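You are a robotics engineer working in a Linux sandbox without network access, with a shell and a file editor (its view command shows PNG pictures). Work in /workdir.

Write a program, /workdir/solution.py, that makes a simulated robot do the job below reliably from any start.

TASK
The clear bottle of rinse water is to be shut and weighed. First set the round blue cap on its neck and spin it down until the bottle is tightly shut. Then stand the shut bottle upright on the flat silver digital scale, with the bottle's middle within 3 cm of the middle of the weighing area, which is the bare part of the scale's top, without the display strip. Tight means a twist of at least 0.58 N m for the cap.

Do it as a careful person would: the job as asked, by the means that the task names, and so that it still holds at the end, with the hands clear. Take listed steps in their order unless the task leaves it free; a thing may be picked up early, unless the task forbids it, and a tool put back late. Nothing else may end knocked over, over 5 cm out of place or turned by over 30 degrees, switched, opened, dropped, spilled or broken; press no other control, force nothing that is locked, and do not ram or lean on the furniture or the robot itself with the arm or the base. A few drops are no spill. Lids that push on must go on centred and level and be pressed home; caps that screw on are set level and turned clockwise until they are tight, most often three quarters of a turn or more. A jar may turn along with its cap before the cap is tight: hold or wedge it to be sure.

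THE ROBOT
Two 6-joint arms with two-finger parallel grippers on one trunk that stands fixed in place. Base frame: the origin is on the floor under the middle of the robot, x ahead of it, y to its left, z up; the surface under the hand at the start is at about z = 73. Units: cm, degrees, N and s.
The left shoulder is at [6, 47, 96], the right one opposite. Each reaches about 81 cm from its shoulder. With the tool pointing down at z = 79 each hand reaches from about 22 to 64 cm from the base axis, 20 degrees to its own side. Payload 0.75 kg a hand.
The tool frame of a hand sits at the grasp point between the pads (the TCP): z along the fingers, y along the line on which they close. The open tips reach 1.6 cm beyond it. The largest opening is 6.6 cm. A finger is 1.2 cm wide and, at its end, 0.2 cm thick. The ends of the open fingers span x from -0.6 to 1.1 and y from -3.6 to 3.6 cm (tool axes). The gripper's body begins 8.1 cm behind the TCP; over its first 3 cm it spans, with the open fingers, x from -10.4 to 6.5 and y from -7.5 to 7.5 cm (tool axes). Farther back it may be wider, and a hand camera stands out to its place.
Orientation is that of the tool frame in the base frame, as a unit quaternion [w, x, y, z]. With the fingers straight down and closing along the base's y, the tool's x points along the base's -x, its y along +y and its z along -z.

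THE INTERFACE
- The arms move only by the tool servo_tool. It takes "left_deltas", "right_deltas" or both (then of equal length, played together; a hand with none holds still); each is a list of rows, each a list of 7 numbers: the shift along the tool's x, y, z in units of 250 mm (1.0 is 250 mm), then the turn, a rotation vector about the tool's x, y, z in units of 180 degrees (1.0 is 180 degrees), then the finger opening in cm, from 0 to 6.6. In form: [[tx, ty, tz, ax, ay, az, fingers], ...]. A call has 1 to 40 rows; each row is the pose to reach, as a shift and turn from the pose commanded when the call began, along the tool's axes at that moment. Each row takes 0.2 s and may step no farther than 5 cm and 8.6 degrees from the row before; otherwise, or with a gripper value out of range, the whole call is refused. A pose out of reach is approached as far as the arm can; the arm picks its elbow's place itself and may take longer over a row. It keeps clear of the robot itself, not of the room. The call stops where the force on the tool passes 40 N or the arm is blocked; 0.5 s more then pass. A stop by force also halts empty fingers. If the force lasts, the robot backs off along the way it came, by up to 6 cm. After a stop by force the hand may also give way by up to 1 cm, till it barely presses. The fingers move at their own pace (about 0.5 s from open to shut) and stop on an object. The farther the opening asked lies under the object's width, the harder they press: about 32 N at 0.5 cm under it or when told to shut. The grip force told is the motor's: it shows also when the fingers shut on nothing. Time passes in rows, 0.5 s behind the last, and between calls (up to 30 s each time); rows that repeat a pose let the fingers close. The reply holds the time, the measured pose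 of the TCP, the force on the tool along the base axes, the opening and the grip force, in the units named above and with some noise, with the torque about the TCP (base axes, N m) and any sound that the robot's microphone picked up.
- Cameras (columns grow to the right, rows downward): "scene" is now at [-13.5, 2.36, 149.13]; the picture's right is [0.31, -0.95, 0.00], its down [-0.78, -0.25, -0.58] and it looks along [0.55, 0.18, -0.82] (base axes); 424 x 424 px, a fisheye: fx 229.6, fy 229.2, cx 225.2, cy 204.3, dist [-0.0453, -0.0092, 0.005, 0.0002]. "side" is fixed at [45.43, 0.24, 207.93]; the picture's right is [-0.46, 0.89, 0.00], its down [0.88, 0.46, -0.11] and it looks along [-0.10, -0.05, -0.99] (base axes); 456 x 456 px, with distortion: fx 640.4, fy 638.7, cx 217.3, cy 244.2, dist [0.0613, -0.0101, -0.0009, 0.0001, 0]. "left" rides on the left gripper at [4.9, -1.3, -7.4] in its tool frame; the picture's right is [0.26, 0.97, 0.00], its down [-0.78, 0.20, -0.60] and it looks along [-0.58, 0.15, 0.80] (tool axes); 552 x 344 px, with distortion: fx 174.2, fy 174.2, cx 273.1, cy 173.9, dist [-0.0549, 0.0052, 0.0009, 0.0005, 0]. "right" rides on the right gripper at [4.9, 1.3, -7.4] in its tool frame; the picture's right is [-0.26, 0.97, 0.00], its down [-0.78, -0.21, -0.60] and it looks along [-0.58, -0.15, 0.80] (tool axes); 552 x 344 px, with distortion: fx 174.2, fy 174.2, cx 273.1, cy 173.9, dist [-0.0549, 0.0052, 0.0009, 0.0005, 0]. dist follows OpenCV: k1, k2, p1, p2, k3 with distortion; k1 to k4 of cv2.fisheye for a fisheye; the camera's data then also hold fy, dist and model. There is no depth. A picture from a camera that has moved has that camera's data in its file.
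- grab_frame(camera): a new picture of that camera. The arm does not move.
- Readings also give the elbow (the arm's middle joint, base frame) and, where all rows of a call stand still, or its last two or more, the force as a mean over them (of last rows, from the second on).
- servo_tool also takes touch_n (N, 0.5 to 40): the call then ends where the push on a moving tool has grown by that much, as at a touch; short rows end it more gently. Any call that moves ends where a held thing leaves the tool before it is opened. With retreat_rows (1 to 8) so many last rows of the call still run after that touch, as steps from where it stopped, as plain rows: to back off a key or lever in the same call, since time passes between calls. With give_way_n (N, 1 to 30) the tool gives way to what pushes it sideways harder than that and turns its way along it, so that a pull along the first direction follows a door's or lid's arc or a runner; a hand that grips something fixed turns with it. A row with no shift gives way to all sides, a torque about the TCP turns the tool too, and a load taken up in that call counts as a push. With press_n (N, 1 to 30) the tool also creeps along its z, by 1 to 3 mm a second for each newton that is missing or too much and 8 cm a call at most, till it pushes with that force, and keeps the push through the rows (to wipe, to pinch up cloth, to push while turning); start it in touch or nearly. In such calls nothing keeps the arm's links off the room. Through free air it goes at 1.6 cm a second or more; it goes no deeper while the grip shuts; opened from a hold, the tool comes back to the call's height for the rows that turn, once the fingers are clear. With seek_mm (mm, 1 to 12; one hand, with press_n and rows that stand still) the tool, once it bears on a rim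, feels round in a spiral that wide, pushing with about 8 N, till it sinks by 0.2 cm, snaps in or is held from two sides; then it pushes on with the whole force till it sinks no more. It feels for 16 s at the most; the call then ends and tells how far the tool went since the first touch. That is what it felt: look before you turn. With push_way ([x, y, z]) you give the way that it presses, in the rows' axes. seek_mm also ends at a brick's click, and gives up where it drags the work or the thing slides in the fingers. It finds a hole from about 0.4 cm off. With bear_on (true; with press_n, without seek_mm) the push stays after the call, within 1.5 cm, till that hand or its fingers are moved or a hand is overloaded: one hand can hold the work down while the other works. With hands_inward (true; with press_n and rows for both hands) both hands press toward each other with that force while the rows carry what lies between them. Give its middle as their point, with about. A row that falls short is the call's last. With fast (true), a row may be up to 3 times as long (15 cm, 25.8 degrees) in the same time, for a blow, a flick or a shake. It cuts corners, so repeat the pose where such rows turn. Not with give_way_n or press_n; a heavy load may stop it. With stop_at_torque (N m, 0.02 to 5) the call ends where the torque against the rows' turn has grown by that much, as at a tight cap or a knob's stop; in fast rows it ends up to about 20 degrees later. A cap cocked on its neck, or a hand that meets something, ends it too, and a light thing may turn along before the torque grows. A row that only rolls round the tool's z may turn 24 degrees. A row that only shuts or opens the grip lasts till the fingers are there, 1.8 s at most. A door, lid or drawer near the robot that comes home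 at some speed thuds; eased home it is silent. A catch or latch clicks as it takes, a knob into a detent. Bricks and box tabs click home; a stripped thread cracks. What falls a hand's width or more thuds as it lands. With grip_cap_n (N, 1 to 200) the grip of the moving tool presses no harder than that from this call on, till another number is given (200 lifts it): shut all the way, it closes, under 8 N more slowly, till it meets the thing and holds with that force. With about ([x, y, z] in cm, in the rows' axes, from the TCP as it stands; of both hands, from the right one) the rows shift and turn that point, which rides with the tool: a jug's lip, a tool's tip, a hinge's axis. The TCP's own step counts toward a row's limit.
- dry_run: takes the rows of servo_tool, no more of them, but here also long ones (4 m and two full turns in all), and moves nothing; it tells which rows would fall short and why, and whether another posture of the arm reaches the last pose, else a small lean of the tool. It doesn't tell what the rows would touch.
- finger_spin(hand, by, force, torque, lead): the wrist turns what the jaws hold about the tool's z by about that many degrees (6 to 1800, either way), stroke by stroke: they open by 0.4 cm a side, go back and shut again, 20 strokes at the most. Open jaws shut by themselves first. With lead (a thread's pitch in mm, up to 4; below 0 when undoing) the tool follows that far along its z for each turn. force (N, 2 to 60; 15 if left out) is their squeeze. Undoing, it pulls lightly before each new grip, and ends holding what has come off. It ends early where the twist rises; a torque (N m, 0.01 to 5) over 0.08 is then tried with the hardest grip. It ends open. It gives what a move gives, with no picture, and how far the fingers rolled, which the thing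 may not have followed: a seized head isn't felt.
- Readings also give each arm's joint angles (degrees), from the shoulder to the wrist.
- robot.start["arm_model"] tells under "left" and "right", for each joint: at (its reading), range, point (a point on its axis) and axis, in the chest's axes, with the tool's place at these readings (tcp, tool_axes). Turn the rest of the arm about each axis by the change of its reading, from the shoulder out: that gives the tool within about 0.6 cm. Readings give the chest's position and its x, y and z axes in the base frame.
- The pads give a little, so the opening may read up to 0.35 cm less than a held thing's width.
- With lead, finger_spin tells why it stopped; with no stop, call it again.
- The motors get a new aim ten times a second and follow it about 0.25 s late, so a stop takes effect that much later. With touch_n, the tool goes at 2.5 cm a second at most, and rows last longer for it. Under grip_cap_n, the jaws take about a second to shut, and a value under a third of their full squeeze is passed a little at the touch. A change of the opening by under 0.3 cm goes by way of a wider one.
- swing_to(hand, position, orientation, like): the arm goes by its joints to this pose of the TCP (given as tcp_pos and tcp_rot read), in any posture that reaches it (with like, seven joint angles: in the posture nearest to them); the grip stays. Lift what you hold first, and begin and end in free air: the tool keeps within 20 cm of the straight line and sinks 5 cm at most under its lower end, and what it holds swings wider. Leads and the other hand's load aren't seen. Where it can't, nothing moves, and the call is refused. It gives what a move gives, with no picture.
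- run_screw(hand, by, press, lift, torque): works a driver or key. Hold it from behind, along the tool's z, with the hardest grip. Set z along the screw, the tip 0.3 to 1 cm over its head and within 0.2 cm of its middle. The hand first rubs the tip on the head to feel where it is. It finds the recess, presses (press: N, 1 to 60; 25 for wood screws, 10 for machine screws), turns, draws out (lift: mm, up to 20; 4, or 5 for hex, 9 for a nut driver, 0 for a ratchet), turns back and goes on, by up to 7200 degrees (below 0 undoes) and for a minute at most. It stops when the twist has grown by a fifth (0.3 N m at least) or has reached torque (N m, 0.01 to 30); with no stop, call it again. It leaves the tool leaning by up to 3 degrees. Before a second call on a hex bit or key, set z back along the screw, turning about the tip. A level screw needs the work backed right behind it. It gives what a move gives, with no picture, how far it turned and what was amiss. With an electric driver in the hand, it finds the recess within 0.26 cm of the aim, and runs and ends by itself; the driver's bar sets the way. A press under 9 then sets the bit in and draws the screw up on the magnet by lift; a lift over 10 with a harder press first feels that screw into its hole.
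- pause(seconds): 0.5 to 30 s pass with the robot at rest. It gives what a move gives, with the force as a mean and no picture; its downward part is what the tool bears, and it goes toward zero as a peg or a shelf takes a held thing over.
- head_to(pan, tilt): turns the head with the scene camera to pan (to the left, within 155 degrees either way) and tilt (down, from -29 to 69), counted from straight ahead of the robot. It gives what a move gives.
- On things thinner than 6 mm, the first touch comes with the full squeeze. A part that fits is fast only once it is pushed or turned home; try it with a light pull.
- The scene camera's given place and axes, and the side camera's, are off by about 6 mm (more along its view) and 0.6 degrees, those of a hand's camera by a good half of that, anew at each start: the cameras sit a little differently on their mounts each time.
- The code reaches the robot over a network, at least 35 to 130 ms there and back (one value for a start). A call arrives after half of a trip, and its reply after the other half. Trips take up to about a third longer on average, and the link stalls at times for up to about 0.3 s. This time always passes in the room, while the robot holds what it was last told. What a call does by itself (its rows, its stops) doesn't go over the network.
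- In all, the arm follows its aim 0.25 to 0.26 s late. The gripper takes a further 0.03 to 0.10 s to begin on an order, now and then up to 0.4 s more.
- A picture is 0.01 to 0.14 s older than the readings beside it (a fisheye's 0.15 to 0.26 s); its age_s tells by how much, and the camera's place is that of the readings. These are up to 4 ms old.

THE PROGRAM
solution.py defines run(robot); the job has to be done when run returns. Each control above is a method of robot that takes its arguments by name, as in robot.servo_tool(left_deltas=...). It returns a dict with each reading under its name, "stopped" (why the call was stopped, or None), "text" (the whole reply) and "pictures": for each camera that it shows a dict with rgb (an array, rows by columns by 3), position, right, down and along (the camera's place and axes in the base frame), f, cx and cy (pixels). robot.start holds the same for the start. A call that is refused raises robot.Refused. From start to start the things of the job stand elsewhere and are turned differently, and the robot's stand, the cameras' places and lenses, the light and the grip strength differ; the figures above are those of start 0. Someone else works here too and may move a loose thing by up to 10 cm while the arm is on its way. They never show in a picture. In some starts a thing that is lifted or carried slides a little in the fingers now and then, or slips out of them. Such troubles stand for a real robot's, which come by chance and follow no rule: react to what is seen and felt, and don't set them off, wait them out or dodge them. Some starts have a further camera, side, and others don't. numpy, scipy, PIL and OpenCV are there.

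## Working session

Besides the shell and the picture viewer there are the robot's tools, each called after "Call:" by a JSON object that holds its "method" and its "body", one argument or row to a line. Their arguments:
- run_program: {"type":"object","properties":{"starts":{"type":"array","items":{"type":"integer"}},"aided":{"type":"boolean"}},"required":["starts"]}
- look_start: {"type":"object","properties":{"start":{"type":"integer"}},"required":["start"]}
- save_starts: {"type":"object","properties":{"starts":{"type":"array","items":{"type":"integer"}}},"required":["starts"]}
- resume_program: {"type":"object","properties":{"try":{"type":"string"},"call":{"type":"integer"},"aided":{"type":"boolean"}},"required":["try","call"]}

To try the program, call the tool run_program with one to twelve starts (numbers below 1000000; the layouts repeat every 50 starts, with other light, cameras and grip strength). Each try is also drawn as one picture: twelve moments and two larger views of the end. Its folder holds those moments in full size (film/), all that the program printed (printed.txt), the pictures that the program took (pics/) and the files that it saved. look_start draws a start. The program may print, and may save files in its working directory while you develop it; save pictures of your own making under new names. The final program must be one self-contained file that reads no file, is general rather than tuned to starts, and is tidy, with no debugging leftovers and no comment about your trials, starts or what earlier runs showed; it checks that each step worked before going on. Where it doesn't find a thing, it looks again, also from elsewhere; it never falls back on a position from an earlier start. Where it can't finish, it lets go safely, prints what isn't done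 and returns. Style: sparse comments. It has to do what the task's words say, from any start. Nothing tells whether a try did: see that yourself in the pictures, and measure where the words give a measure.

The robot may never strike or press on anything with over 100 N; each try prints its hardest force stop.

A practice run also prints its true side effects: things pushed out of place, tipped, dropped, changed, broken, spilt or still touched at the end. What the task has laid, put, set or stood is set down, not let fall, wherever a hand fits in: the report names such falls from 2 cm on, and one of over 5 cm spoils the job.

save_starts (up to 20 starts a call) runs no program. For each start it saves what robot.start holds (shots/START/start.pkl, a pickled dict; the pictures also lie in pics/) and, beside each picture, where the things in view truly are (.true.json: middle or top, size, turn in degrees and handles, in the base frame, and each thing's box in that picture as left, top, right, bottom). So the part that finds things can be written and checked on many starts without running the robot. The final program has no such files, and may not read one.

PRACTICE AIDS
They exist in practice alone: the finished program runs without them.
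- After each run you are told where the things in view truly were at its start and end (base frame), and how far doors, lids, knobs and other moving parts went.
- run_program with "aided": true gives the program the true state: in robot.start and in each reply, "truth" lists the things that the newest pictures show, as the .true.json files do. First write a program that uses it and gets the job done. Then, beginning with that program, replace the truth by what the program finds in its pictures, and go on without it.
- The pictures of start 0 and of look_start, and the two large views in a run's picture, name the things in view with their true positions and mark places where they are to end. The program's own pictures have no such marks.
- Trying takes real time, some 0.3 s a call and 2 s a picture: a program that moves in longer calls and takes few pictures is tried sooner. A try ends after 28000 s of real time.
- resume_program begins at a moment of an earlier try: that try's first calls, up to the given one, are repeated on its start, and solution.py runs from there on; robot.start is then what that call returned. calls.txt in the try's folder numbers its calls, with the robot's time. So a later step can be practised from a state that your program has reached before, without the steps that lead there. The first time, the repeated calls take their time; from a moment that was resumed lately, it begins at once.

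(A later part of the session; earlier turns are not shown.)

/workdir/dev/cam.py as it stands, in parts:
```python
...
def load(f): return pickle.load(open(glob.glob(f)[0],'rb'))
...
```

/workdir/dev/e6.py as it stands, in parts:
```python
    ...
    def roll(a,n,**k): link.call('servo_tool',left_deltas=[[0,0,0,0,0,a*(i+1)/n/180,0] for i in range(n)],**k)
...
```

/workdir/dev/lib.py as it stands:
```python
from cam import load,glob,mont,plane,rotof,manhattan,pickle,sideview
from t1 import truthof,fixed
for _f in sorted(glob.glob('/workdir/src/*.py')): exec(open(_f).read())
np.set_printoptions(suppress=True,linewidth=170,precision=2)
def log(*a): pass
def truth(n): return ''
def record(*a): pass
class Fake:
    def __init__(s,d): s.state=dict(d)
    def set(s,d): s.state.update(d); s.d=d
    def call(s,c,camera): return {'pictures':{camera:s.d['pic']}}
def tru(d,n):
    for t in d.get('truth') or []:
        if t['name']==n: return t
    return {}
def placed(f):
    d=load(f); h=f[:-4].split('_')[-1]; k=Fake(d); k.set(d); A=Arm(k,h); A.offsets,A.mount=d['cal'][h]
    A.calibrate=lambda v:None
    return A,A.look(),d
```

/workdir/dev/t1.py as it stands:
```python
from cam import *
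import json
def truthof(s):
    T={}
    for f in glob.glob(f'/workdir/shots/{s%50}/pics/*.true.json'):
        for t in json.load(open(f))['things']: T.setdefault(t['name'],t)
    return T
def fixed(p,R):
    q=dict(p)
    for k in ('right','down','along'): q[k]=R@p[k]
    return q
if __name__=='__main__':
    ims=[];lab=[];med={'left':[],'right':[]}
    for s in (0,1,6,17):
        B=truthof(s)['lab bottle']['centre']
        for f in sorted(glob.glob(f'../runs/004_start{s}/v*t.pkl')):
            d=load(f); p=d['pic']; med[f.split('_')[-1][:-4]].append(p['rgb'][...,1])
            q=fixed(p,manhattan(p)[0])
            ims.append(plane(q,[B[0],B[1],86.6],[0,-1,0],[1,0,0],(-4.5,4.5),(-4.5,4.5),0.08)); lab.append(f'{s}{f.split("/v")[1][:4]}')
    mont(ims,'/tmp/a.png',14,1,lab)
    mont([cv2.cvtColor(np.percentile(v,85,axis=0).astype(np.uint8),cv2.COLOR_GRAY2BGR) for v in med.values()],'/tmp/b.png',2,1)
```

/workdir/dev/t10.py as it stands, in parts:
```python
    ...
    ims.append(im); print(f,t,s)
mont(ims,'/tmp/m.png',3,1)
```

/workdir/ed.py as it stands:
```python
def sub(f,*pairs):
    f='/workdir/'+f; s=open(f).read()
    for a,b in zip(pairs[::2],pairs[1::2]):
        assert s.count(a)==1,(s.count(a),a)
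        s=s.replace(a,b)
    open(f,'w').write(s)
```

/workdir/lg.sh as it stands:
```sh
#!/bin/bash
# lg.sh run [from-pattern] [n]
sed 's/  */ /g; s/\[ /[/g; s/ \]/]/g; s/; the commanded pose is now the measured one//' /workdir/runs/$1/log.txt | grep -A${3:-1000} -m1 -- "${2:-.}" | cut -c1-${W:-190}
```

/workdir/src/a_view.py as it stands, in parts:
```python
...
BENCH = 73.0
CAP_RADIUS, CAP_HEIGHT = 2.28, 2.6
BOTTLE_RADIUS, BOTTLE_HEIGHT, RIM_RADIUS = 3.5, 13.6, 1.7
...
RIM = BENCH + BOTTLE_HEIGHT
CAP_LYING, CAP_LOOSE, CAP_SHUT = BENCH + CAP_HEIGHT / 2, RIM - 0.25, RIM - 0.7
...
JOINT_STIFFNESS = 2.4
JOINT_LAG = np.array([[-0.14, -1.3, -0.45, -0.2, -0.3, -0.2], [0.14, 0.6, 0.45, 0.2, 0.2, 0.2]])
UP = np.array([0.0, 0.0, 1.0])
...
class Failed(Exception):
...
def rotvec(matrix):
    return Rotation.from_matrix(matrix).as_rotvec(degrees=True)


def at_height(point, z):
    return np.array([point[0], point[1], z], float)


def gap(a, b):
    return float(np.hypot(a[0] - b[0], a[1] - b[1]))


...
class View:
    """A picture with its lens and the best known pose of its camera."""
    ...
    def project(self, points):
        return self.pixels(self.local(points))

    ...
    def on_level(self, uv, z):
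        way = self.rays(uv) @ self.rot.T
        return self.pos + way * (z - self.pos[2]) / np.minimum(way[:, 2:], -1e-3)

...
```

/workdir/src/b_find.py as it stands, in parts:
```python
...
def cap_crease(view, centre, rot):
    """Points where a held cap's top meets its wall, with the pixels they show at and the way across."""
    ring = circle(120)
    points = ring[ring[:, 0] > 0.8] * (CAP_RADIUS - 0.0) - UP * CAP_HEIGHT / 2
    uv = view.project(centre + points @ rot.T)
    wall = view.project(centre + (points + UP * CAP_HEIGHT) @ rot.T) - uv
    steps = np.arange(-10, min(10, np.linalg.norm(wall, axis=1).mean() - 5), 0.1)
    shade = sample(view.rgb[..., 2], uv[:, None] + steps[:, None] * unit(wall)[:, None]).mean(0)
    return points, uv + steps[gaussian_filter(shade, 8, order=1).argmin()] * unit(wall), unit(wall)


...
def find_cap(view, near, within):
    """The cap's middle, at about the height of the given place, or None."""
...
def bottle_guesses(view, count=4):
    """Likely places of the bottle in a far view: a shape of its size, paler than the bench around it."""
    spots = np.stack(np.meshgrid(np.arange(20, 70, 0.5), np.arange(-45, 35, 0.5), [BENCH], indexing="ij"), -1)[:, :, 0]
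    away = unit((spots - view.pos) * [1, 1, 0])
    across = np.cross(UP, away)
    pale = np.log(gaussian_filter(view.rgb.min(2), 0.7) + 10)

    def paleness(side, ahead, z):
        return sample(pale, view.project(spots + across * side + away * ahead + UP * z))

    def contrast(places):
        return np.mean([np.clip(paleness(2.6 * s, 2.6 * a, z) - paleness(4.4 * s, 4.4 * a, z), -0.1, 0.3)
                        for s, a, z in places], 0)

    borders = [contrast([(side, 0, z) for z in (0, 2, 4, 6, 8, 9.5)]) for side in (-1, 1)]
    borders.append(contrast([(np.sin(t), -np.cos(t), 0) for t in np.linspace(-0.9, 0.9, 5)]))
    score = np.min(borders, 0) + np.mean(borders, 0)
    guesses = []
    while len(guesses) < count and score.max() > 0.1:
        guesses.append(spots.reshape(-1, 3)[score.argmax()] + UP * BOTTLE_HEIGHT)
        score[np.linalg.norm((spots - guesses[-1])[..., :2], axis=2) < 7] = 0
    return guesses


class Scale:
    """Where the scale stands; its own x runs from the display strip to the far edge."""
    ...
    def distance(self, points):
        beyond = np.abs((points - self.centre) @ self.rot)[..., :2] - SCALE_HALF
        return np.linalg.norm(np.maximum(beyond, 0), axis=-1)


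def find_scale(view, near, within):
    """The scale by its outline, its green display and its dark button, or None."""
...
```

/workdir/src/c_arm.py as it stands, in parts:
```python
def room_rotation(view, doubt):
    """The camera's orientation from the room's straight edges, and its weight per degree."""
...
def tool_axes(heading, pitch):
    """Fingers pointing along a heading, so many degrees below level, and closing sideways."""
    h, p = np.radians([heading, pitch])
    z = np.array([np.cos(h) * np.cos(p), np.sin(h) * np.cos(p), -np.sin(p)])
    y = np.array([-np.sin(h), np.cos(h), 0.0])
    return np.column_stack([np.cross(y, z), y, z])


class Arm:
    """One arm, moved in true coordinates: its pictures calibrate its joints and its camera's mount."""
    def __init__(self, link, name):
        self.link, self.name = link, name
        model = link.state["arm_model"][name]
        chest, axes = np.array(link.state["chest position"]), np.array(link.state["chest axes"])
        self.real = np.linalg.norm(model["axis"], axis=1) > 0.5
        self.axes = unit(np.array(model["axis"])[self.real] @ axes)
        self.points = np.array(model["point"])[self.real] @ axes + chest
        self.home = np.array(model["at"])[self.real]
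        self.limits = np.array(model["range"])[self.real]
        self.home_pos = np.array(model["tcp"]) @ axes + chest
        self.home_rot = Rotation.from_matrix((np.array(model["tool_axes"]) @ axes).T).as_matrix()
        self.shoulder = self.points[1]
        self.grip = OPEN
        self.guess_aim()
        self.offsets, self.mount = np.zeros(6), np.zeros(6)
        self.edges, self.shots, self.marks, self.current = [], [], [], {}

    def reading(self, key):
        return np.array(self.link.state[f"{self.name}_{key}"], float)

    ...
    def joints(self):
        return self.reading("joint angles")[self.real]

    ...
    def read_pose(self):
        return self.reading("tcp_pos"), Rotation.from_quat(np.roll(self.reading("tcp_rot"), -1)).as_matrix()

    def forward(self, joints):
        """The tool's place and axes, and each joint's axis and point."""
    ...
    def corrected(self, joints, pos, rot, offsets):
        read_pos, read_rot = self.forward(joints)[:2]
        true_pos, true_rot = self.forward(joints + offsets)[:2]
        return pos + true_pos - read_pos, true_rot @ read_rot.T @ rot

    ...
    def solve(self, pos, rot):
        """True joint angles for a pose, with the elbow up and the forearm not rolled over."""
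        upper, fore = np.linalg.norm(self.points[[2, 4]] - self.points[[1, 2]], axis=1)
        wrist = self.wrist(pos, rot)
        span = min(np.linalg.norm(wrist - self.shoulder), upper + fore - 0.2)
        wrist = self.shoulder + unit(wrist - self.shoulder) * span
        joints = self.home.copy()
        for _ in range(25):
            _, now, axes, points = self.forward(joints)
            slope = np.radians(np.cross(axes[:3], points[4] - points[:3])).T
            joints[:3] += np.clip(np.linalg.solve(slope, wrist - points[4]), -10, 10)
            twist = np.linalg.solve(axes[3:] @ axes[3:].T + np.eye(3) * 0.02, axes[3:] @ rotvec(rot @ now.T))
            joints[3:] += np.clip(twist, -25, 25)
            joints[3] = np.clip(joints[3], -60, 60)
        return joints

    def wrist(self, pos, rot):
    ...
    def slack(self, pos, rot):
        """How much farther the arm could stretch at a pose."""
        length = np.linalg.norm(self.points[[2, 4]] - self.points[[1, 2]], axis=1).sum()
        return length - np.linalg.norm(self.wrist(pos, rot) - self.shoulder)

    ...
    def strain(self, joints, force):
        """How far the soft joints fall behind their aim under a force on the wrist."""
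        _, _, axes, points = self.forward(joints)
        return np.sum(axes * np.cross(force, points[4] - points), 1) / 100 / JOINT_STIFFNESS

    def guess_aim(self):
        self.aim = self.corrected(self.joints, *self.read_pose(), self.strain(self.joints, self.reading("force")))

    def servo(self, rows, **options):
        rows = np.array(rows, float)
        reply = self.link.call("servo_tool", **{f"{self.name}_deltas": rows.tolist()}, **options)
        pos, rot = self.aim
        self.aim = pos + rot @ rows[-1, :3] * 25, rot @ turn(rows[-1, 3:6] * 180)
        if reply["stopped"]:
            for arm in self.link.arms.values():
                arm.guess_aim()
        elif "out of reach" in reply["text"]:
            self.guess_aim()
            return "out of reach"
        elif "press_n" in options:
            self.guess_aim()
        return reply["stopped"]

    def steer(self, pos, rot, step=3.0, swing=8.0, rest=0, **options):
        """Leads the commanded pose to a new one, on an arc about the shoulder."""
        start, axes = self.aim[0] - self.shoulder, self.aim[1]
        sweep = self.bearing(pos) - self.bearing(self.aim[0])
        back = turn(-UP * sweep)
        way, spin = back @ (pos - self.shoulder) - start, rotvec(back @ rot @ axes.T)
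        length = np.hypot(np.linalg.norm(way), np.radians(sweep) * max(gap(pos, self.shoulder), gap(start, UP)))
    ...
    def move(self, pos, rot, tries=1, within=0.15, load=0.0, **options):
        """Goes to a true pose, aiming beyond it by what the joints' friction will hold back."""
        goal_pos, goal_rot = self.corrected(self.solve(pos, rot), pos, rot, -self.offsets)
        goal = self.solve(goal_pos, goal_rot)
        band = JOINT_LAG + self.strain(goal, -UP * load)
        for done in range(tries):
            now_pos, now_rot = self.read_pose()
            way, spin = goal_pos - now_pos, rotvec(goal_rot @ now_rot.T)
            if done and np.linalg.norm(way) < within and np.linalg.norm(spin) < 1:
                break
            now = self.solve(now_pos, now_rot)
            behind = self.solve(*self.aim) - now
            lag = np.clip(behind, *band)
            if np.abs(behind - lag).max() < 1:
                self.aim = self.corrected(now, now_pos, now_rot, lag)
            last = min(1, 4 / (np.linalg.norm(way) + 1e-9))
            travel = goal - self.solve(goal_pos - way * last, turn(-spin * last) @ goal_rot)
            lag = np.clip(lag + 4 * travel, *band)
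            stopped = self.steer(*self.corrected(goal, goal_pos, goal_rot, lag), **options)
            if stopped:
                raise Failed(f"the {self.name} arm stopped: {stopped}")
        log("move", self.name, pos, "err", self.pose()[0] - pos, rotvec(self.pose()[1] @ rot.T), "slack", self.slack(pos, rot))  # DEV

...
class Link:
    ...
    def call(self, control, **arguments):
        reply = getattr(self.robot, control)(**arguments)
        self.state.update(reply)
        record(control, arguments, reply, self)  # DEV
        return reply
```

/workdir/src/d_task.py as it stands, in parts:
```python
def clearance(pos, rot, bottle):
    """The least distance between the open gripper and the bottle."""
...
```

Call:
{"method": "run_program", "body": {
  "starts": [0,3],
  "aided": true
}}

```text
start 0: the program ran to its end; ended at 69 s after 58 calls; force stops 7, the hardest at 58 N; side effects: none; picture: runs/014_start0/film.png
truly, at the start (base frame, cm): lab bottle middle [45.5, -5.5, 79.8], turned -32.0 degrees; digital scale pan top [49.3, -24.2, 74.8], turned -90.0 degrees; cap middle [44.0, 13.0, 74.3], turned -90.0 degrees; digital scale tare button middle [38.9, -29.7, 74.9], slid to -0.0 (shut 0.0, open 0.2); digital scale middle [47.5, -24.2, 73.9], turned -90.0 degrees; glass tube middle [65.0, -14.0, 78.8], turned -90.0 degrees; hex key middle [64.0, 6.8, 73.2], turned -70.0 degrees; glass tube middle [65.0, -6.8, 78.8], turned -90.0 degrees; blue tube stand middle [65.0, -14.2, 75.5], turned -90.0 degrees; reject pot middle [66.5, -38.2, 77.3], turned -90.0 degrees; glass tube middle [80.5, -23.5, 95.5], turned -90.0 degrees; glass tube middle [80.5, -26.3, 95.5], turned -90.0 degrees; glass tube middle [80.5, -20.7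, 95.5], turned -90.0 degrees; glass tube middle [80.5, -29.2, 95.5], turned -90.0 degrees; glass tube middle [80.5, -17.8, 95.5], turned -90.0 degrees; glass tube middle [80.5, -32.0, 95.5], turned -90.0 degrees
truly, at the end (base frame, cm): lab bottle middle [45.5, -5.5, 79.8], turned -32.0 degrees; digital scale pan top [49.3, -24.2, 74.8], turned -90.0 degrees; cap middle [44.0, 13.0, 74.3], turned -90.0 degrees; digital scale middle [47.5, -24.2, 73.9], turned -90.0 degrees; digital scale tare button middle [38.9, -29.7, 74.9], slid to -0.0 (shut 0.0, open 0.2); reject pot middle [66.5, -38.2, 77.3], turned -90.0 degrees; glass tube middle [65.0, -14.0, 78.8], turned -90.0 degrees; lint-free wipe middle [67.5, 28.7, 73.1], its own corners [[60.2, 36.6, 73.1], [59.8, 21.9, 73.2], [74.5, 21.1, 73.1], [74.9, 35.8, 73.1]], 100% lying open; blue tube stand middle [65.0, -14.2, 75.5], turned -90.0 degrees; glass tube middle [80.5, -29.2, 95.5], turned -90.0 degrees; glass tube middle [80.5, -32.0, 95.5], turned -90.0 degrees; glass tube middle [80.5, -26.3, 95.5], turned -90.0 degrees; glass tube middle [80.5, -23.5, 95.5], turned -90.0 degrees; glass tube middle [65.0, -6.8, 78.8], turned -90.0 degrees; reset button middle [65.0, -55.0, 79.8], slid to -0.0 (shut 0.0, open 0.4); glass tube middle [80.5, -20.7, 95.5], turned -90.0 degrees
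truly, parts that move: digital scale tare button slides from 0 (shut) to 2 (open) mm: -0 at the start, -0 to -0 on the way, -0 at the end; main switch turns from 0 (shut) to 90 (open) degrees: 90 at the start, 90 to 90 on the way, 90 at the end; swap button slides from 0 (shut) to 4 (open) mm: -0 at the start, -0 to -0 on the way, -0 at the end; reset button slides from 0 (shut) to 4 (open) mm: -0 at the start, -0 to -0 on the way, -0 at the end

start 3: the program ran to its end; ended at 66 s after 58 calls; force stops 6, the hardest at 51 N; side effects: none; picture: runs/014_start3/film.png
truly, at the start (base frame, cm): lab bottle middle [52.0, -5.4, 79.8], turned -111.0 degrees; digital scale pan top [45.4, -26.0, 74.8], turned -90.0 degrees; cap middle [44.0, 8.0, 74.3], turned -90.0 degrees; digital scale tare button middle [35.0, -31.5, 74.9], slid to -0.0 (shut 0.0, open 0.2); digital scale middle [43.6, -26.0, 73.9], turned -90.0 degrees; glass tube middle [61.1, -15.8, 78.8], turned -90.0 degrees; glass tube middle [61.1, -8.6, 78.8], turned -90.0 degrees; hex key middle [60.1, 5.0, 73.2], turned -70.0 degrees; blue tube stand middle [61.1, -16.0, 75.5], turned -90.0 degrees
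truly, at the end (base frame, cm): lab bottle middle [52.0, -5.4, 79.8], turned -111.0 degrees; digital scale pan top [45.4, -26.0, 74.8], turned -90.0 degrees; digital scale middle [43.6, -26.0, 73.9], turned -90.0 degrees; glass tube middle [61.1, -15.8, 78.8], turned -90.0 degrees; reject pot middle [62.6, -40.0, 77.3], turned -90.0 degrees; digital scale tare button middle [35.0, -31.5, 74.9], slid to -0.0 (shut 0.0, open 0.2); cap middle [44.0, 8.0, 74.3], turned -90.0 degrees; blue tube stand middle [61.1, -16.0, 75.5], turned -90.0 degrees; glass tube middle [61.1, -8.6, 78.8], turned -90.0 degrees; lint-free wipe middle [67.5, 23.7, 73.1], its own corners [[60.2, 31.6, 73.1], [59.8, 16.8, 73.2], [74.5, 16.1, 73.1], [74.9, 30.8, 73.1]], 100% lying open; glass tube middle [80.5, -31.4, 95.5], turned -90.0 degrees; glass tube middle [80.5, -28.5, 95.5], turned -90.0 degrees; glass tube middle [80.5, -25.7, 95.5], turned -90.0 degrees; glass tube middle [80.5, -34.2, 95.5], turned -90.0 degrees; pipette comb middle [65.0, 49.0, 81.5], turned -90.0 degrees; glass tube middle [80.5, -22.8, 95.5], turned -90.0 degrees
truly, parts that move: digital scale tare button slides from 0 (shut) to 2 (open) mm: -0 at the start, -0 to -0 on the way, -0 at the end; main switch turns from 0 (shut) to 90 (open) degrees: 90 at the start, 90 to 90 on the way, 90 at the end
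```

```bash
cd /workdir && W=170 ./lg.sh 014_start0 | grep -E "swing|press|stop|refused" | head -50; python3 - <<'EOF'
import pickle,numpy as np
np.set_printoptions(suppress=True,precision=2,linewidth=150)
for s in (0,3):
    D=pickle.load(open(f'/workdir/runs/014_start{s}/lag.pkl','rb'))
    for h in ('left','right'):
        E=[d for d in D if d[0]==h and d[1]=='free']
        L=np.array([d[3] for d in E]);T=np.array([d[4] for d in E])
        out=[]
        for j in range(6):
            p=np.polyfit(L[:,j],T[:,j],1); out.append((*p,np.std(T[:,j]-np.polyval(p,L[:,j])),L[:,j].min(),L[:,j].max()))
        print(s,h);print(np.array(out).T)
EOF
```

```text
 #1 t1.7 swing_to l {'hand': 'left', 'position': [38.0, 36.0, 97.0], 'orientation': [0.04302503904148315, 0.16436060305856803, 0.9854354069182295, -0.007176138906548749],
swing q [19.2 -2.7 112.7 -0.1 66.8 0.2] lag [-0.2 -1.71 0.12 0.1 -0.17 -0.29] tau [-0.09 -0.31 -4.78 -0.02 -2.64 0.03]
 #8 t8.1 swing_to l {'hand': 'left', 'position': [38.0, 36.0, 98.0], 'orientation': [0.04302503904148315, 0.16436060305856803, 0.9854354069182295, -0.007176138906548749],
swing q [19.2 -3.9 112.5 -0.2 68.1 0.3] lag [-0.26 -1.09 -1.02 0.24 0.44 -0.39] tau [0.25 2.14 3.2 0.02 0.56 -0.01]
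 #9 t11.5 swing_to l {'hand': 'left', 'position': [58.0, 40.0, 95.0], 'orientation': [0.7055336619316344, 0.04714076666048366, 0.7055336619316344, -0.04714076666048366], 
swing q [7.8 24.1 126.1 0.1 -59.7 -0.1] lag [-0.15 -0.19 0.26 -25. 4.64 1.48] tau [-0.08 -3.08 -3.12 -0.01 -0.88 -0.01]
 #16 t18.3 swing_to l {'hand': 'left', 'position': [58.0, 40.0, 96.0], 'orientation': [0.7055336619316344, 0.04714076666048366, 0.7055336619316344, -0.04714076666048366],
swing q [7.5 24.4 126.1 -0.1 -58.1 0.4] lag [0.25 -2.38 0.32 -59.72 68.63 114.49] tau [-0.43 5.49 0.05 0.22 2.39 0.05]
 #17 t20.9 swing_to l {'hand': 'left', 'position': [50.0, 30.0, 95.0], 'orientation': [0.2544429894366615, 0.17687177614192365, 0.9495941642073314, -0.04739264958108677],
swing q [20.9 9.9 107.9 0.2 34.9 -0.2] lag [0.21 -2.1 -0.86 -0.28 0.29 0.3] tau [-0.07 3.96 2.88 -0.04 0.41 -0.02]
 #24 t27.2 swing_to l {'hand': 'left', 'position': [50.0, 30.0, 96.0], 'orientation': [0.2544429894366615, 0.17687177614192365, 0.9495941642073314, -0.04739264958108677],
swing q [21.2 8.4 107. 0.2 36.6 0.2] lag [-0.11 -1.37 -0.93 -0.14 0.35 -0.21] tau [-0.16 2.92 4.03 0.15 1.38 0.15]
 #25 t28.6 swing_to r {'hand': 'right', 'position': [38.0, -36.0, 97.0], 'orientation': [0.04302102120392098, -0.1649113883746351, 0.9853433833086936, 0.00720018671278839
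swing q [19.2 -2.6 112.4 -0.1 67.1 0.3] lag [-0.21 -1.84 0.41 0.08 -0.43 -0.47] tau [0.24 -0.55 -4.95 0.03 -2.73 -0.03]
 #32 t35.3 swing_to r {'hand': 'right', 'position': [38.0, -36.0, 98.0], 'orientation': [0.04302102120392098, -0.1649113883746351, 0.9853433833086936, 0.00720018671278839
swing q [19.2 -4.9 112.3 0.1 68.7 0.] lag [-0.21 -0.06 -0.83 -0.15 -0.13 -0.05] tau [0.08 1.38 5.29 0.19 2.45 0.08]
 #33 t38.6 swing_to r {'hand': 'right', 'position': [58.0, -40.0, 95.0], 'orientation': [0.7055158032359758, -0.04740729252230953, 0.7055158032359758, 0.04740729252230953
swing q [7.8 24. 126.1 -0.1 -59.6 0.] lag [-0.12 -0.13 0.22 0.07 -0.5 0.02] tau [0.32 -3.36 -3.47 -0.1 -1.06 0.03]
 #40 t45.5 swing_to r {'hand': 'right', 'position': [58.0, -40.0, 96.0], 'orientation': [0.7055158032359758, -0.04740729252230953, 0.7055158032359758, 0.04740729252230953
swing q [7.8 24.3 126.1 0.5 -58.7 0.] lag [-0.07 -2.26 0.24 -0.34 0.34 -0.11] tau [0.41 4.96 0.25 -0.02 1.74 0.12]
 #41 t48.1 swing_to r {'hand': 'right', 'position': [50.0, -30.0, 95.0], 'orientation': [0.2544242254779477, -0.17724733211450622, 0.9495241361600606, 0.04749327950065295
swing q [21. 9.8 108.1 -0.1 34.8 0.1] lag [0.11 -1.99 -1.1 0.07 0.5 -0.08] tau [-0.3 4.24 3.68 -0.02 0.89 0.03]
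 #48 t54.2 swing_to r {'hand': 'right', 'position': [50.0, -30.0, 96.0], 'orientation': [0.2544242254779477, -0.17724733211450622, 0.9495241361600606, 0.04749327950065295
swing q [21.1 9.1 106.6 0.4 36.5 -0.5] lag [-0.03 -2.03 -0.61 -0.24 0.44 0.35] tau [0.17 2.77 0.76 -0.07 -0.46 -0.08]
 #49 t56.0 swing_to l {'hand': 'left', 'position': [40.0, 32.0, 84.0], 'orientation': [0.3346834861934697, 0.19358981127120967, 0.9195353209809106, -0.0704609289599321], 
swing q [23.6 7.9 143.1 -1.3 -8.8 1.2] lag [0.23 -1.68 0.32 1.69 -0.67 -1.5] tau [0.35 1.9 -2.98 0.01 -0.68 0.04]
press q [23.7 25.1 143.8 -0.5 -27.9 0.4] lag [0.16 0.02 -0.84 0.69 -0.07 -0.58] tau [-0.06 -1.73 1. 0.05 0.06 0.06]
 #51 t59.6 l [39.52 32.23 74.85] j6 0.3 F [-5.5, -0.8, 3.9] Mz 0.43 w 6.58 0.0 | 6.6 -0.06 2.0 stopped in row 2 (left hand): the force on the tool passed its limit at 40 
press q [23.7 27.5 143.4 -0.3 -30.5 0.3] lag [-0.29 0.27 -0.51 0. 0. 0.] tau [0.65 -0.4 1.48 0.05 0.26 0.04]
 #52 t60.8 l [39.66 32.19 74.85] j6 0.0 F [-6.0, 2.4, 4.1] Mz 0.32 w 6.58 0.0 | 6.6 0.0 -1.4 stopped in row 2 (left hand): the force on the tool passed its limit at 40 N 
press q [23.9 27.9 143.4 0.6 -31.5 0.] lag [-0.02 0.25 -0.72 0. -0. 0.] tau [-0.24 -0.35 1.97 0.23 0.24 -0.04]
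 #53 t62.1 l [39.79 32.14 74.83] j6 -0.2 F [-6.2, 0.5, 7.0] Mz 0.56 w 6.55 0.0 | 6.6 -0.04 -1.1 stopped in row 3 (left hand): the force on the tool passed its limit at 58
press q [23.9 28.5 143.5 0.7 -33.5 -0.2] lag [-0.2 0.54 -0.61 -0. -0. 0.] tau [0.19 -1.45 1.3 0.26 -0.15 0.06]
 #54 t63.4 l [39.88 32.17 74.86] j6 -0.1 F [-6.3, 0.9, 5.4] Mz 0.46 w 6.55 0.0 | 6.6 -0.02 -1.3 stopped in row 3 (left hand): the force on the tool passed its limit at 48
press q [23.8 28.7 143.6 0.5 -34.2 -0.1] lag [-0.17 0.37 -0.67 0. 0. 0.] tau [0.17 -0.89 1.6 0.21 -0. 0.04]
 #55 t64.7 l [39.94 32.14 74.82] j6 -0.3 F [-5.8, -0.2, 3.2] Mz 0.45 w 6.55 0.0 | 6.6 -0.03 -1.6 stopped in row 4 (left hand): the force on the tool passed its limit at 4
press q [24. 29.1 143.7 1. -35.2 -0.3] lag [-0.25 0.17 -0.6 0. 0. 0.] tau [0.48 -0.3 1.55 0.11 0.12 0.02]
 #56 t66.1 l [39.92 32.12 74.77] j6 -2.0 F [-5.7, 2.8, 5.3] Mz -0.31 w 6.58 0.0 | 6.6 -0.02 -1.3 stopped in row 4 (left hand): the force on the tool passed its limit at 4
press q [24.4 29.2 143.7 2.3 -35.3 -2.] lag [0.02 0.35 -0.71 0. 0. 0.] tau [0.21 -0.88 1.65 -0.2 -0.03 0.09]
 #57 t67.4 l [40.07 32.01 74.85] j6 0.0 F [-6.1, 1.2, 1.8] Mz 0.26 w 6.58 0.0 | 6.6 -0.01 0.2 stopped in row 4 (left hand): the force on the tool passed its limit at 44 N
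press q [24. 29.7 143.7 0.8 -37.1 0.] lag [-0.13 0. -0.73 -0. 0. 0.] tau [0.24 0.28 2.04 0.06 0.29 -0.07]
 #58 t68.5 swing_to l {'hand': 'left', 'position': [40.0, 32.0, 78.0], 'orientation': [0.3346834861934697, 0.19358981127120967, 0.9195353209809106, -0.0704609289599321], 
swing q [23.8 22.2 143.7 -0.3 -24.1 0.2] lag [-0.03 -1.96 -0.16 0.14 0.3 -0.15] tau [0.38 4.08 1.29 0.01 0.94 0.12]
0 left
[[ -0.01  -1.64  -5.74  -0.07   0.03  -0.  ]
 [  0.    -1.21  -2.57  -0.    -0.09  -0.01]
 [  0.27   2.1    2.21   0.11   2.03   0.05]
 [ -0.59  -2.29  -1.36  -0.85 -36.71 -35.64]
 [  0.61   0.37   0.32   1.27   7.75   1.63]]
0 right
[[-0.54 -1.56 -5.29  0.01  3.79  0.02]
 [ 0.07 -1.26 -1.08 -0.08  0.8  -0.01]
 [ 0.32  2.24  1.94  0.11  1.61  0.05]
 [-0.56 -2.12 -1.01 -1.15 -0.87 -0.99]
 [ 0.39  0.15  0.74  1.36  0.33  0.79]]
3 left
[[ -0.53  -1.63  -4.62  -0.01   0.02   0.  ]
 [  0.    -1.19  -1.09   0.03  -0.05  -0.01]
 [  0.3    1.65   1.84   0.12   1.76   0.04]
 [ -0.37  -2.51  -1.08 -25.    -0.88  -1.89]
 [  0.33   0.15   0.4    0.84  34.19  86.39]]
3 right
[[-0.59 -1.74 -4.61  0.03  0.08  0.  ]
 [ 0.17 -1.28 -1.62 -0.03 -0.25  0.  ]
 [ 0.26  2.09  1.96  0.1   1.89  0.05]
 [-0.51 -2.44 -1.5  -1.97 -2.89 -0.88]
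 [ 0.62  0.36  0.54  1.25 29.87  9.77]]
```

```bash
cd /workdir && ls runs/013_start2/*.pkl | tail -12 | xargs -n1 basename | tr '\n' ' '; cat mont.py; cat > dev/show.py <<'EOF'
import sys,pickle,glob,cv2,numpy as np
# show.py RUN n n n ... -> /tmp/m.png
run=sys.argv[1]; ims=[]
for n in sys.argv[2:]:
    if '_' in n: run=n; continue
    f=glob.glob(f'/workdir/runs/{run}/v{int(n):03d}_*.pkl')[0]
    im=np.ascontiguousarray(np.asarray(pickle.load(open(f,'rb'))['pic']['rgb'])[...,::-1])
    im=cv2.resize(im,None,fx=344/im.shape[0],fy=344/im.shape[0]); t=np.zeros((344,552,3),np.uint8); t[:,:im.shape[1]]=im[:344]
    cv2.putText(t,n,(3,15),0,0.55,(0,0,255),2); ims.append(t)
c=2 if len(ims)<=4 else 3
while len(ims)%c: ims.append(ims[0]*0)
cv2.imwrite('/tmp/m.png',np.vstack([np.hstack(ims[i:i+c]) for i in range(0,len(ims),c)]))
EOF
python3 dev/show.py 013_start2 $(ls runs/013_start2/*.pkl | tail -8 | head -6| xargs -n1 basename | cut -c2-4)
```

```text
v109_left.pkl v116_left.pkl v126_right.pkl v139_scene.pkl v141_right.pkl v143_right.pkl v150_right.pkl v153_right.pkl v154_scene.pkl v156_right.pkl v160_right.pkl v162_scene.pkl import cv2,numpy as np,sys
def mont(ims,out,cols=3,sc=1,labels=None):
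    ims=[cv2.imread(i) if isinstance(i,str) else i for i in ims]
    ims=[cv2.resize(i,None,fx=sc,fy=sc,interpolation=cv2.INTER_CUBIC) for i in ims]
    h=max(i.shape[0] for i in ims); w=max(i.shape[1] for i in ims)
    rows=(len(ims)+cols-1)//cols
    M=np.zeros((rows*h,cols*w,3),np.uint8)
    for k,i in enumerate(ims):
        i=i.copy()
        if labels: cv2.putText(i,str(labels[k]),(3,14),cv2.FONT_HERSHEY_SIMPLEX,0.5,(0,255,255),1)
        M[k//cols*h:k//cols*h+i.shape[0],k%cols*w:k%cols*w+i.shape[1]]=i
    cv2.imwrite(out,M)
if __name__=='__main__':
    mont(sys.argv[4:],sys.argv[1],int(sys.argv[2]),float(sys.argv[3]),[a.split('/')[-1][:-4] for a in sys.argv[4:]])
```

View /tmp/m.png

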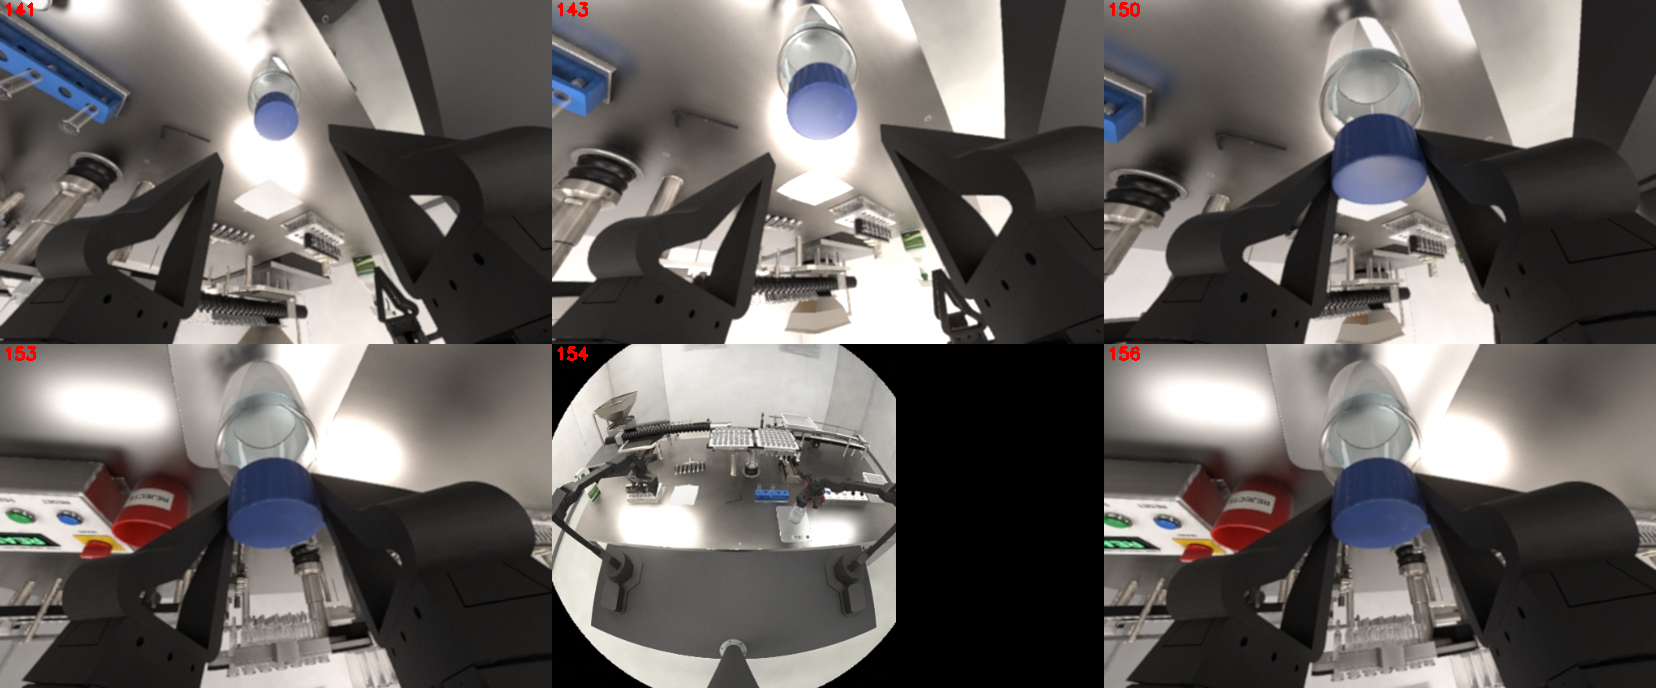

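```bash
cd /workdir/dev && cat > t11.py <<'EOF'
from lib import *
import time
for n in (139,154,162):
    d=load(f'/workdir/runs/013_start2/v{n}_scene.pkl'); v=View(d['pic']); v.rot=room_rotation(v,1)[0]
    t=time.time(); s=find_scale(v,(45,-15),32); t1=time.time()-t
    print(n,s and s.pan,v.dbg,tru(d,'digital scale pan').get('top'),t1)
    t=time.time(); s=find_scale(v,s.centre,13); print(s and s.pan,time.time()-t)
    c=find_cap(v,at_height(s.pan,CAP_SHUT+1.8),40)
    print(c, c is not None and v.on_level(v.project(c),CAP_SHUT+1.8),tru(d,'cap').get('centre'))
EOF
python3 t11.py; cat t7.py
```

```text
139 [ 39.78 -30.6   74.8 ] 0.8650441817442577 [39.3, -30.6, 74.8] 0.5529069900512695
[ 39.78 -30.6   74.8 ] 0.19911670684814453
[36.3   4.95 82.95] [[32.79  4.6  87.7 ]] [33.4, 4.7, 85.9]
154 [ 39.45 -30.44  74.8 ] 0.8403643953800202 [39.3, -30.6, 74.8] 0.5077204704284668
[ 39.45 -30.44  74.8 ] 0.1920168399810791
None False [38.8, -30.8, 89.0]
162 [ 39.24 -30.42  74.8 ] 0.8292745318015416 [39.3, -30.6, 74.8] 0.682624340057373
[ 39.24 -30.42  74.8 ] 0.14988160133361816
[ 40.9  -31.59  86.03] [[ 39.49 -30.76  87.7 ]] [39.2, -30.7, 87.7]
from lib import *
import time
for s in range(40):
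    d=load(f'../shots/{s}/start.pkl'); T=truthof(s); v=View(d['pictures']['scene']); v.rot=room_rotation(v,1)[0]
    B=np.array(T['lab bottle']['centre']); P=np.array(T['digital scale pan']['top']); C=np.array(T.get('cap',{'centre':[34,8,74.3]})['centre'])
    g=bottle_guesses(v); sc=np.array(v.dbg[:2]); t=time.time(); S=find_scale(v,(45,-15),32); t=time.time()-t; c=find_cap(v)
    if c is not None: c=v.on_level(v.project(c),74.3)[0]
    k=Fake(d); k.set({'pic':d['pictures']['right']}); w=Arm(k,'right').look(); S2=find_scale(w,P,12)
    print(s,'B',(g[0]-B)[:2].round(1),sc,'C',c if c is None else (c-C)[:2].round(1),'S',S and (S.pan-P)[:2].round(1),'%.2f'%v.dbg,S2 and (S2.pan-P)[:2].round(1),'%.2f'%w.dbg)
print(t)
```

```bash
cd /workdir && cp -r src src_013 && python3 - <<'EOF'
from ed import sub
sub('src/b_find.py','(CAP_RADIUS - 0.0)','CAP_RADIUS','np.arange(20, 70, 0.5)','np.arange(20, 65, 0.5)')
sub('src/a_view.py',
'JOINT_LAG = np.array([[-0.14, -1.3, -0.45, -0.2, -0.3, -0.2], [0.14, 0.6, 0.45, 0.2, 0.2, 0.2]])',
'JOINT_LAG = np.array([[-0.14, -2.0, -0.75, -0.2, -0.25, -0.2], [0.14, -0.1, 0.15, 0.2, 0.25, 0.2]])',
'''def at_height(''','''def angle_about(axis, a, b):
    return np.degrees(np.arctan2(axis @ np.cross(a, b), a @ b - (a @ axis) * (b @ axis)))


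def at_height(''')
sub('src/c_arm.py',
'''        self.guess_aim()
        self.offsets''','''        self.aim = self.read_pose()
        self.offsets''',
'''        joints = self.home.copy()
        for _ in range(25):
            _, now, axes, points = self.forward(joints)
            slope = np.radians(np.cross(axes[:3], points[4] - points[:3])).T
            joints[:3] += np.clip(np.linalg.solve(slope, wrist - points[4]), -10, 10)
            twist = np.linalg.solve(axes[3:] @ axes[3:].T + np.eye(3) * 0.02, axes[3:] @ rotvec(rot @ now.T))
            joints[3:] += np.clip(twist, -25, 25)
            joints[3] = np.clip(joints[3], -60, 60)
        return joints
''','''        joints = self.home * [1, 1, 1, 0, 0, 0]
        for _ in range(15):
            _, _, axes, points = self.forward(joints)
            slope = np.radians(np.cross(axes[:3], points[4] - points[:3])).T
            joints[:3] += np.clip(np.linalg.solve(slope, wrist - points[4]), -12, 12)
        sideways, ahead = rot[:, 2] @ axes[4], rot[:, 2] @ np.cross(axes[4], axes[3])
        joints[3] = np.degrees(np.arctan(sideways * ahead / (ahead ** 2 + 0.005)))
        for joint, column in ((4, 2), (5, 1)):
            _, now, axes, _ = self.forward(joints)
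            joints[joint] = angle_about(axes[joint], now[:, column], rot[:, column])
        return joints
''',
'''    def guess_aim(self):
        self.aim = self.corrected(self.joints, *self.read_pose(), self.strain(self.joints, self.reading("force")))

''','',
'''            for arm in self.link.arms.values():
                arm.guess_aim()
        elif "out of reach" in reply["text"]:
            self.guess_aim()
            return "out of reach"
        elif "press_n" in options:
            self.guess_aim()
        return reply["stopped"]
''','''            for arm in self.link.arms.values():
                arm.aim = arm.read_pose()
        elif "press_n" in options:
            self.aim = self.read_pose()
        return reply["stopped"]

    def swing(self, pos, rot):
        """Goes by the joints, where the straight way leads through a pose that the arm can't take."""
        like = np.zeros(len(self.real))
        like[self.real] = self.solve(pos, rot)
        reply = self.link.call("swing_to", hand=self.name, position=pos.tolist(), like=like.tolist(),
                               orientation=np.roll(Rotation.from_matrix(rot).as_quat(), 1).tolist())
        self.aim = self.read_pose() if reply["stopped"] else (pos, rot)
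        return reply["stopped"]
''',
'''            behind = self.solve(*self.aim) - now
            lag = np.clip(behind, *band)
            if np.abs(behind - lag).max() < 1:
                self.aim = self.corrected(now, now_pos, now_rot, lag)
''','''            behind = self.solve(*self.aim) - now  # DEV
            lag = np.clip(self.solve(*self.aim) - now, *band)
            if np.abs(behind - lag).max() > 1: log("excess", behind - lag)  # DEV
            self.aim = self.corrected(now, now_pos, now_rot, lag)
''',
'''            if stopped:
                raise Failed(f"the {self.name} arm stopped''','''            if not stopped and "out of reach" in self.link.state["text"]:
                stopped = self.swing(*self.aim)
            if stopped:
                raise Failed(f"the {self.name} arm stopped''',
'''        self.limits = np.array(model["range"])[self.real]
''','',
'''        reply = getattr(self.robot, control)(**arguments)
''','''        try:
            reply = getattr(self.robot, control)(**arguments)
        except self.robot.Refused as refusal:
            raise Failed(f"{control} was refused: {refusal}") from refusal
''')
EOF
cd dev && cat > t12.py <<'EOF'
from lib import *
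rng=np.random.default_rng(0); worst=0
for s in range(0,40,5):
  d=load(f'../shots/{s}/start.pkl')
  for h in ('left','right'):
    A=Arm(Fake(d),h)
    for i in range(40):
        q=rng.uniform([-10,-10,30,-20,-70,-40],[80,50,140,20,90,140])
        if abs(q[4])<15: continue
        e=A.solve(*A.forward(q)[:2])-q
        if np.abs(e).max()>worst: worst=np.abs(e).max(); print(s,h,q,e)
print(d['arm_model']['left']['range'])
for s in range(40):
    d=load(f'../shots/{s}/start.pkl'); T=truthof(s); A=Arm(Fake(d),'left')
    B=np.array(T['lab bottle']['centre']); C=np.array(T.get('cap',{'centre':[34,8,74.3]})['centre']); S=T['digital scale']
    sc=Scale(np.array(S['centre']),S['yaw']+90)
    print(s,'B',B[:2],'C',C[:2],'gap %.1f clr %.1f slack %.1f Bslack %.1f Bscale %.1f'%(gap(B,C),max(clearance(C+UP,tool_axes(h,90),B) for h in (10,30,-10,50,-30,70,90)),A.slack(C+UP,tool_axes(0,90)),A.slack(at_height(B,RIM),tool_axes(0,90)),sc.distance(B)),sc.pan[:2],S['yaw'])
EOF
python3 t12.py
```

```text
0 left [ 47.33   6.19  34.51 -19.34  60.12 124.3 ] [ 0.01 -0.01  0.02  0.07  0.06 -0.03]
0 left [ 44.6   33.77  89.8   17.4   60.54 -39.51] [-0.01  0.01 -0.02 -0.09  0.02  0.04]
0 left [ 16.97  15.36  33.12 -15.03  37.3   76.49] [ 0.   -0.01  0.04  0.12  0.01 -0.1 ]
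0 left [ 45.38  13.02 139.69  19.23  39.69  77.08] [ 0.01 -0.01  0.01 -0.31  0.03  0.25]
0 left [ 69.32  20.64  67.87  19.8  -19.45  -7.11] [-0.01 -0.    0.   -0.91  0.01  0.86]
0 right [  2.29   8.76 108.75  16.04 -15.32   3.01] [ 0.01  0.    0.   -1.06 -0.    1.03]
10 left [ 71.55  32.18  52.74  18.66 -15.27 108.36] [ 0.   -0.01 -0.01 -1.11  0.08  1.06]
25 left [ 39.38  41.26 111.05  19.87 -15.41  52.82] [ 0.03  0.01  0.01 -1.2   0.    1.18]
35 right [ -1.93  30.41 117.84  19.88 -15.76 -33.54] [ 0.    0.01  0.01 -1.39 -0.01  1.34]
[[-175.0, 175.0], [-104.0, 70.0], [0.0, 0.0], [2.0, 178.0], [-175.0, 175.0], [-105.0, 126.0], [-175.0, 175.0]]
0 B [45.5 -5.5] C [44. 13.] gap 18.6 clr 8.5 slack 9.6 Bslack -5.9 Bscale 10.2 [ 49.3 -24.2] -90.0
1 B [34.4  2.5] C [39. 13.] gap 11.5 clr 1.7 slack 13.2 Bslack 6.7 Bscale 15.0 [ 48.3 -21. ] -90.0
2 B [ 43.5 -16.3] C [34. 13.] gap 30.8 clr 19.6 slack 16.5 Bslack -13.8 Bscale 5.8 [ 39.3 -30.6] -90.0
3 B [52.  -5.4] C [44.  8.] gap 15.6 clr 4.7 slack 6.1 Bslack -9.9 Bscale 12.1 [ 45.4 -26. ] -90.0
4 B [48.8 -1.8] C [44. 13.] gap 15.6 clr 4.9 slack 9.6 Bslack -5.2 Bscale 14.5 [ 49.3 -24.8] -90.0
5 B [38.9 -6.1] C [44. 13.] gap 19.8 clr 9.7 slack 9.6 Bslack -2.8 Bscale 14.3 [ 49.3 -28.9] -90.0
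6 B [44.1  5. ] C [34. 18.] gap 16.5 clr 5.4 slack 20.3 Bslack 2.9 Bscale 18.5 [ 39.3 -22. ] -90.0
7 B [38.2 -5.7] C [34. 13.] gap 19.2 clr 8.7 slack 16.5 Bslack -2.1 Bscale 6.8 [ 35.2 -21. ] -90.0
8 B [54.2  3.4] C [39.  8.] gap 15.9 clr 4.9 slack 9.5 Bslack -5.3 Bscale 20.9 [ 51.4 -26. ] -90.0
9 B [35.2  0.9] C [39. 18.] gap 17.5 clr 7.4 slack 16.7 Bslack 5.0 Bscale 8.4 [ 48.5 -16. ] -90.0
10 B [39.9  3.9] C [44. 18.] gap 14.7 clr 4.7 slack 12.8 Bslack 4.7 Bscale 14.9 [ 49.3 -19.5] -90.0
11 B [43.2  0.7] C [39. 13.] gap 13.0 clr 2.4 slack 13.2 Bslack 0.3 Bscale 16.8 [ 44.3 -24.6] -90.0
12 B [33.9 -1.2] C [39. 18.] gap 19.9 clr 9.8 slack 16.6 Bslack 3.9 Bscale 6.3 [ 40.3 -16. ] -90.0
13 B [27.   2.4] C [34. 13.] gap 12.7 clr 2.8 slack 16.5 Bslack 10.2 Bscale 19.2 [ 39.3 -25.3] -90.0
14 B [41.   2.7] C [44. 13.] gap 10.7 clr 1.1 slack 9.6 Bslack 3.2 Bscale 20.6 [ 49.3 -26.4] -90.0
15 B [46.8 -8.5] C [39. 18.] gap 27.6 clr 16.5 slack 16.7 Bslack -9.1 Bscale 6.4 [ 44.3 -23.4] -90.0
16 B [46.8 -0.3] C [39. 13.] gap 15.4 clr 4.5 slack 13.2 Bslack -2.8 Bscale 19.1 [ 44.3 -27.9] -90.0
17 B [40.3 -0.2] C [44. 13.] gap 13.7 clr 3.8 slack 9.6 Bslack 1.3 Bscale 12.5 [ 55.3 -21. ] -90.0
18 B [40.9  2.8] C [39. 13.] gap 10.4 clr 0.8 slack 13.2 Bslack 3.3 Bscale 24.3 [ 44.3 -30. ] -90.0
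19 B [47.3 -5.8] C [34. 13.] gap 23.0 clr 12.0 slack 16.5 Bslack -7.3 Bscale 6.7 [ 45.3 -21. ] -90.0
20 B [31.7 -9.6] C [39.  8.] gap 19.1 clr 9.1 slack 9.5 Bslack -2.4 Bscale 12.3 [ 44.3 -30.4] -90.0
21 B [41.8 -3.4] C [39. 13.] gap 16.6 clr 6.4 slack 13.2 Bslack -2.1 Bscale 14.7 [ 44.3 -26.6] -90.0
22 B [53.2  7.3] C [44. 18.] gap 14.1 clr 3.0 slack 12.8 Bslack -2.0 Bscale 14.8 [ 56.1 -16. ] -90.0
23 B [45.8 -0.3] C [44. 13.] gap 13.4 clr 3.4 slack 9.6 Bslack -2.1 Bscale 18.3 [ 49.3 -27.1] -90.0
24 B [48.7  7.4] C [34. 18.] gap 18.1 clr 7.1 slack 20.3 Bslack 1.4 Bscale 14.9 [ 45.8 -16. ] -90.0
25 B [52.8  2.1] C [39.  8.] gap 15.0 clr 4.1 slack 9.5 Bslack -5.1 Bscale 19.6 [ 46.6 -26. ] -90.0
26 B [34.9 -1.9] C [39. 13.] gap 15.5 clr 5.5 slack 13.2 Bslack 2.8 Bscale 19.9 [ 44.3 -30.3] -90.0
27 B [ 51.9 -12.3] C [44.  8.] gap 21.8 clr 10.6 slack 6.1 Bslack -15.1 Bscale 11.5 [ 49.3 -32.3] -90.0
28 B [ 32.5 -12.7] C [39.  8.] gap 21.7 clr 11.7 slack 9.5 Bslack -5.6 Bscale 15.0 [ 44.3 -36.2] -90.0
29 B [46.4  3.6] C [39. 13.] gap 12.0 clr 1.2 slack 13.2 Bslack 0.4 Bscale 16.1 [ 39.1 -21. ] -90.0
30 B [37.6 -6. ] C [34.  8.] gap 14.5 clr 4.1 slack 12.6 Bslack -2.0 Bscale 21.8 [ 39.3 -36.3] -90.0
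31 B [34.1 -3. ] C [39. 18.] gap 21.6 clr 11.4 slack 16.7 Bslack 2.3 Bscale 11.9 [ 44.3 -23.4] -90.0
32 B [ 55.4 -12.1] C [44. 13.] gap 27.6 clr 16.5 slack 9.6 Bslack -17.2 Bscale 7.6 [ 49.3 -28.2] -90.0
33 B [34.1  3.5] C [34. 13.] gap 9.5 clr 0.3 slack 16.5 Bslack 7.7 Bscale 20.2 [ 39.3 -25.2] -90.0
34 B [55.6 -4.6] C [44. 13.] gap 21.1 clr 10.1 slack 9.6 Bslack -11.8 Bscale 11.1 [ 49.3 -24.2] -90.0
35 B [48.3 12.2] C [39. 18.] gap 11.0 clr 0.7 slack 16.6 Bslack 4.8 Bscale 24.9 [ 44.3 -21.2] -90.0
36 B [44.4 -4.4] C [39. 13.] gap 18.2 clr 7.4 slack 13.2 Bslack -4.4 Bscale 18.7 [ 44.3 -31.6] -90.0
37 B [49.8 14.6] C [39. 18.] gap 11.3 clr 0.9 slack 16.7 Bslack 5.1 Bscale 22.1 [ 51.3 -16. ] -90.0
38 B [52.7  1.9] C [44. 13.] gap 14.1 clr 3.1 slack 9.6 Bslack -5.2 Bscale 11.2 [ 49.3 -17.8] -90.0
39 B [42.  -5.8] C [34.  8.] gap 16.0 clr 5.0 slack 12.6 Bslack -4.2 Bscale 17.0 [ 39.3 -31.3] -90.0
```

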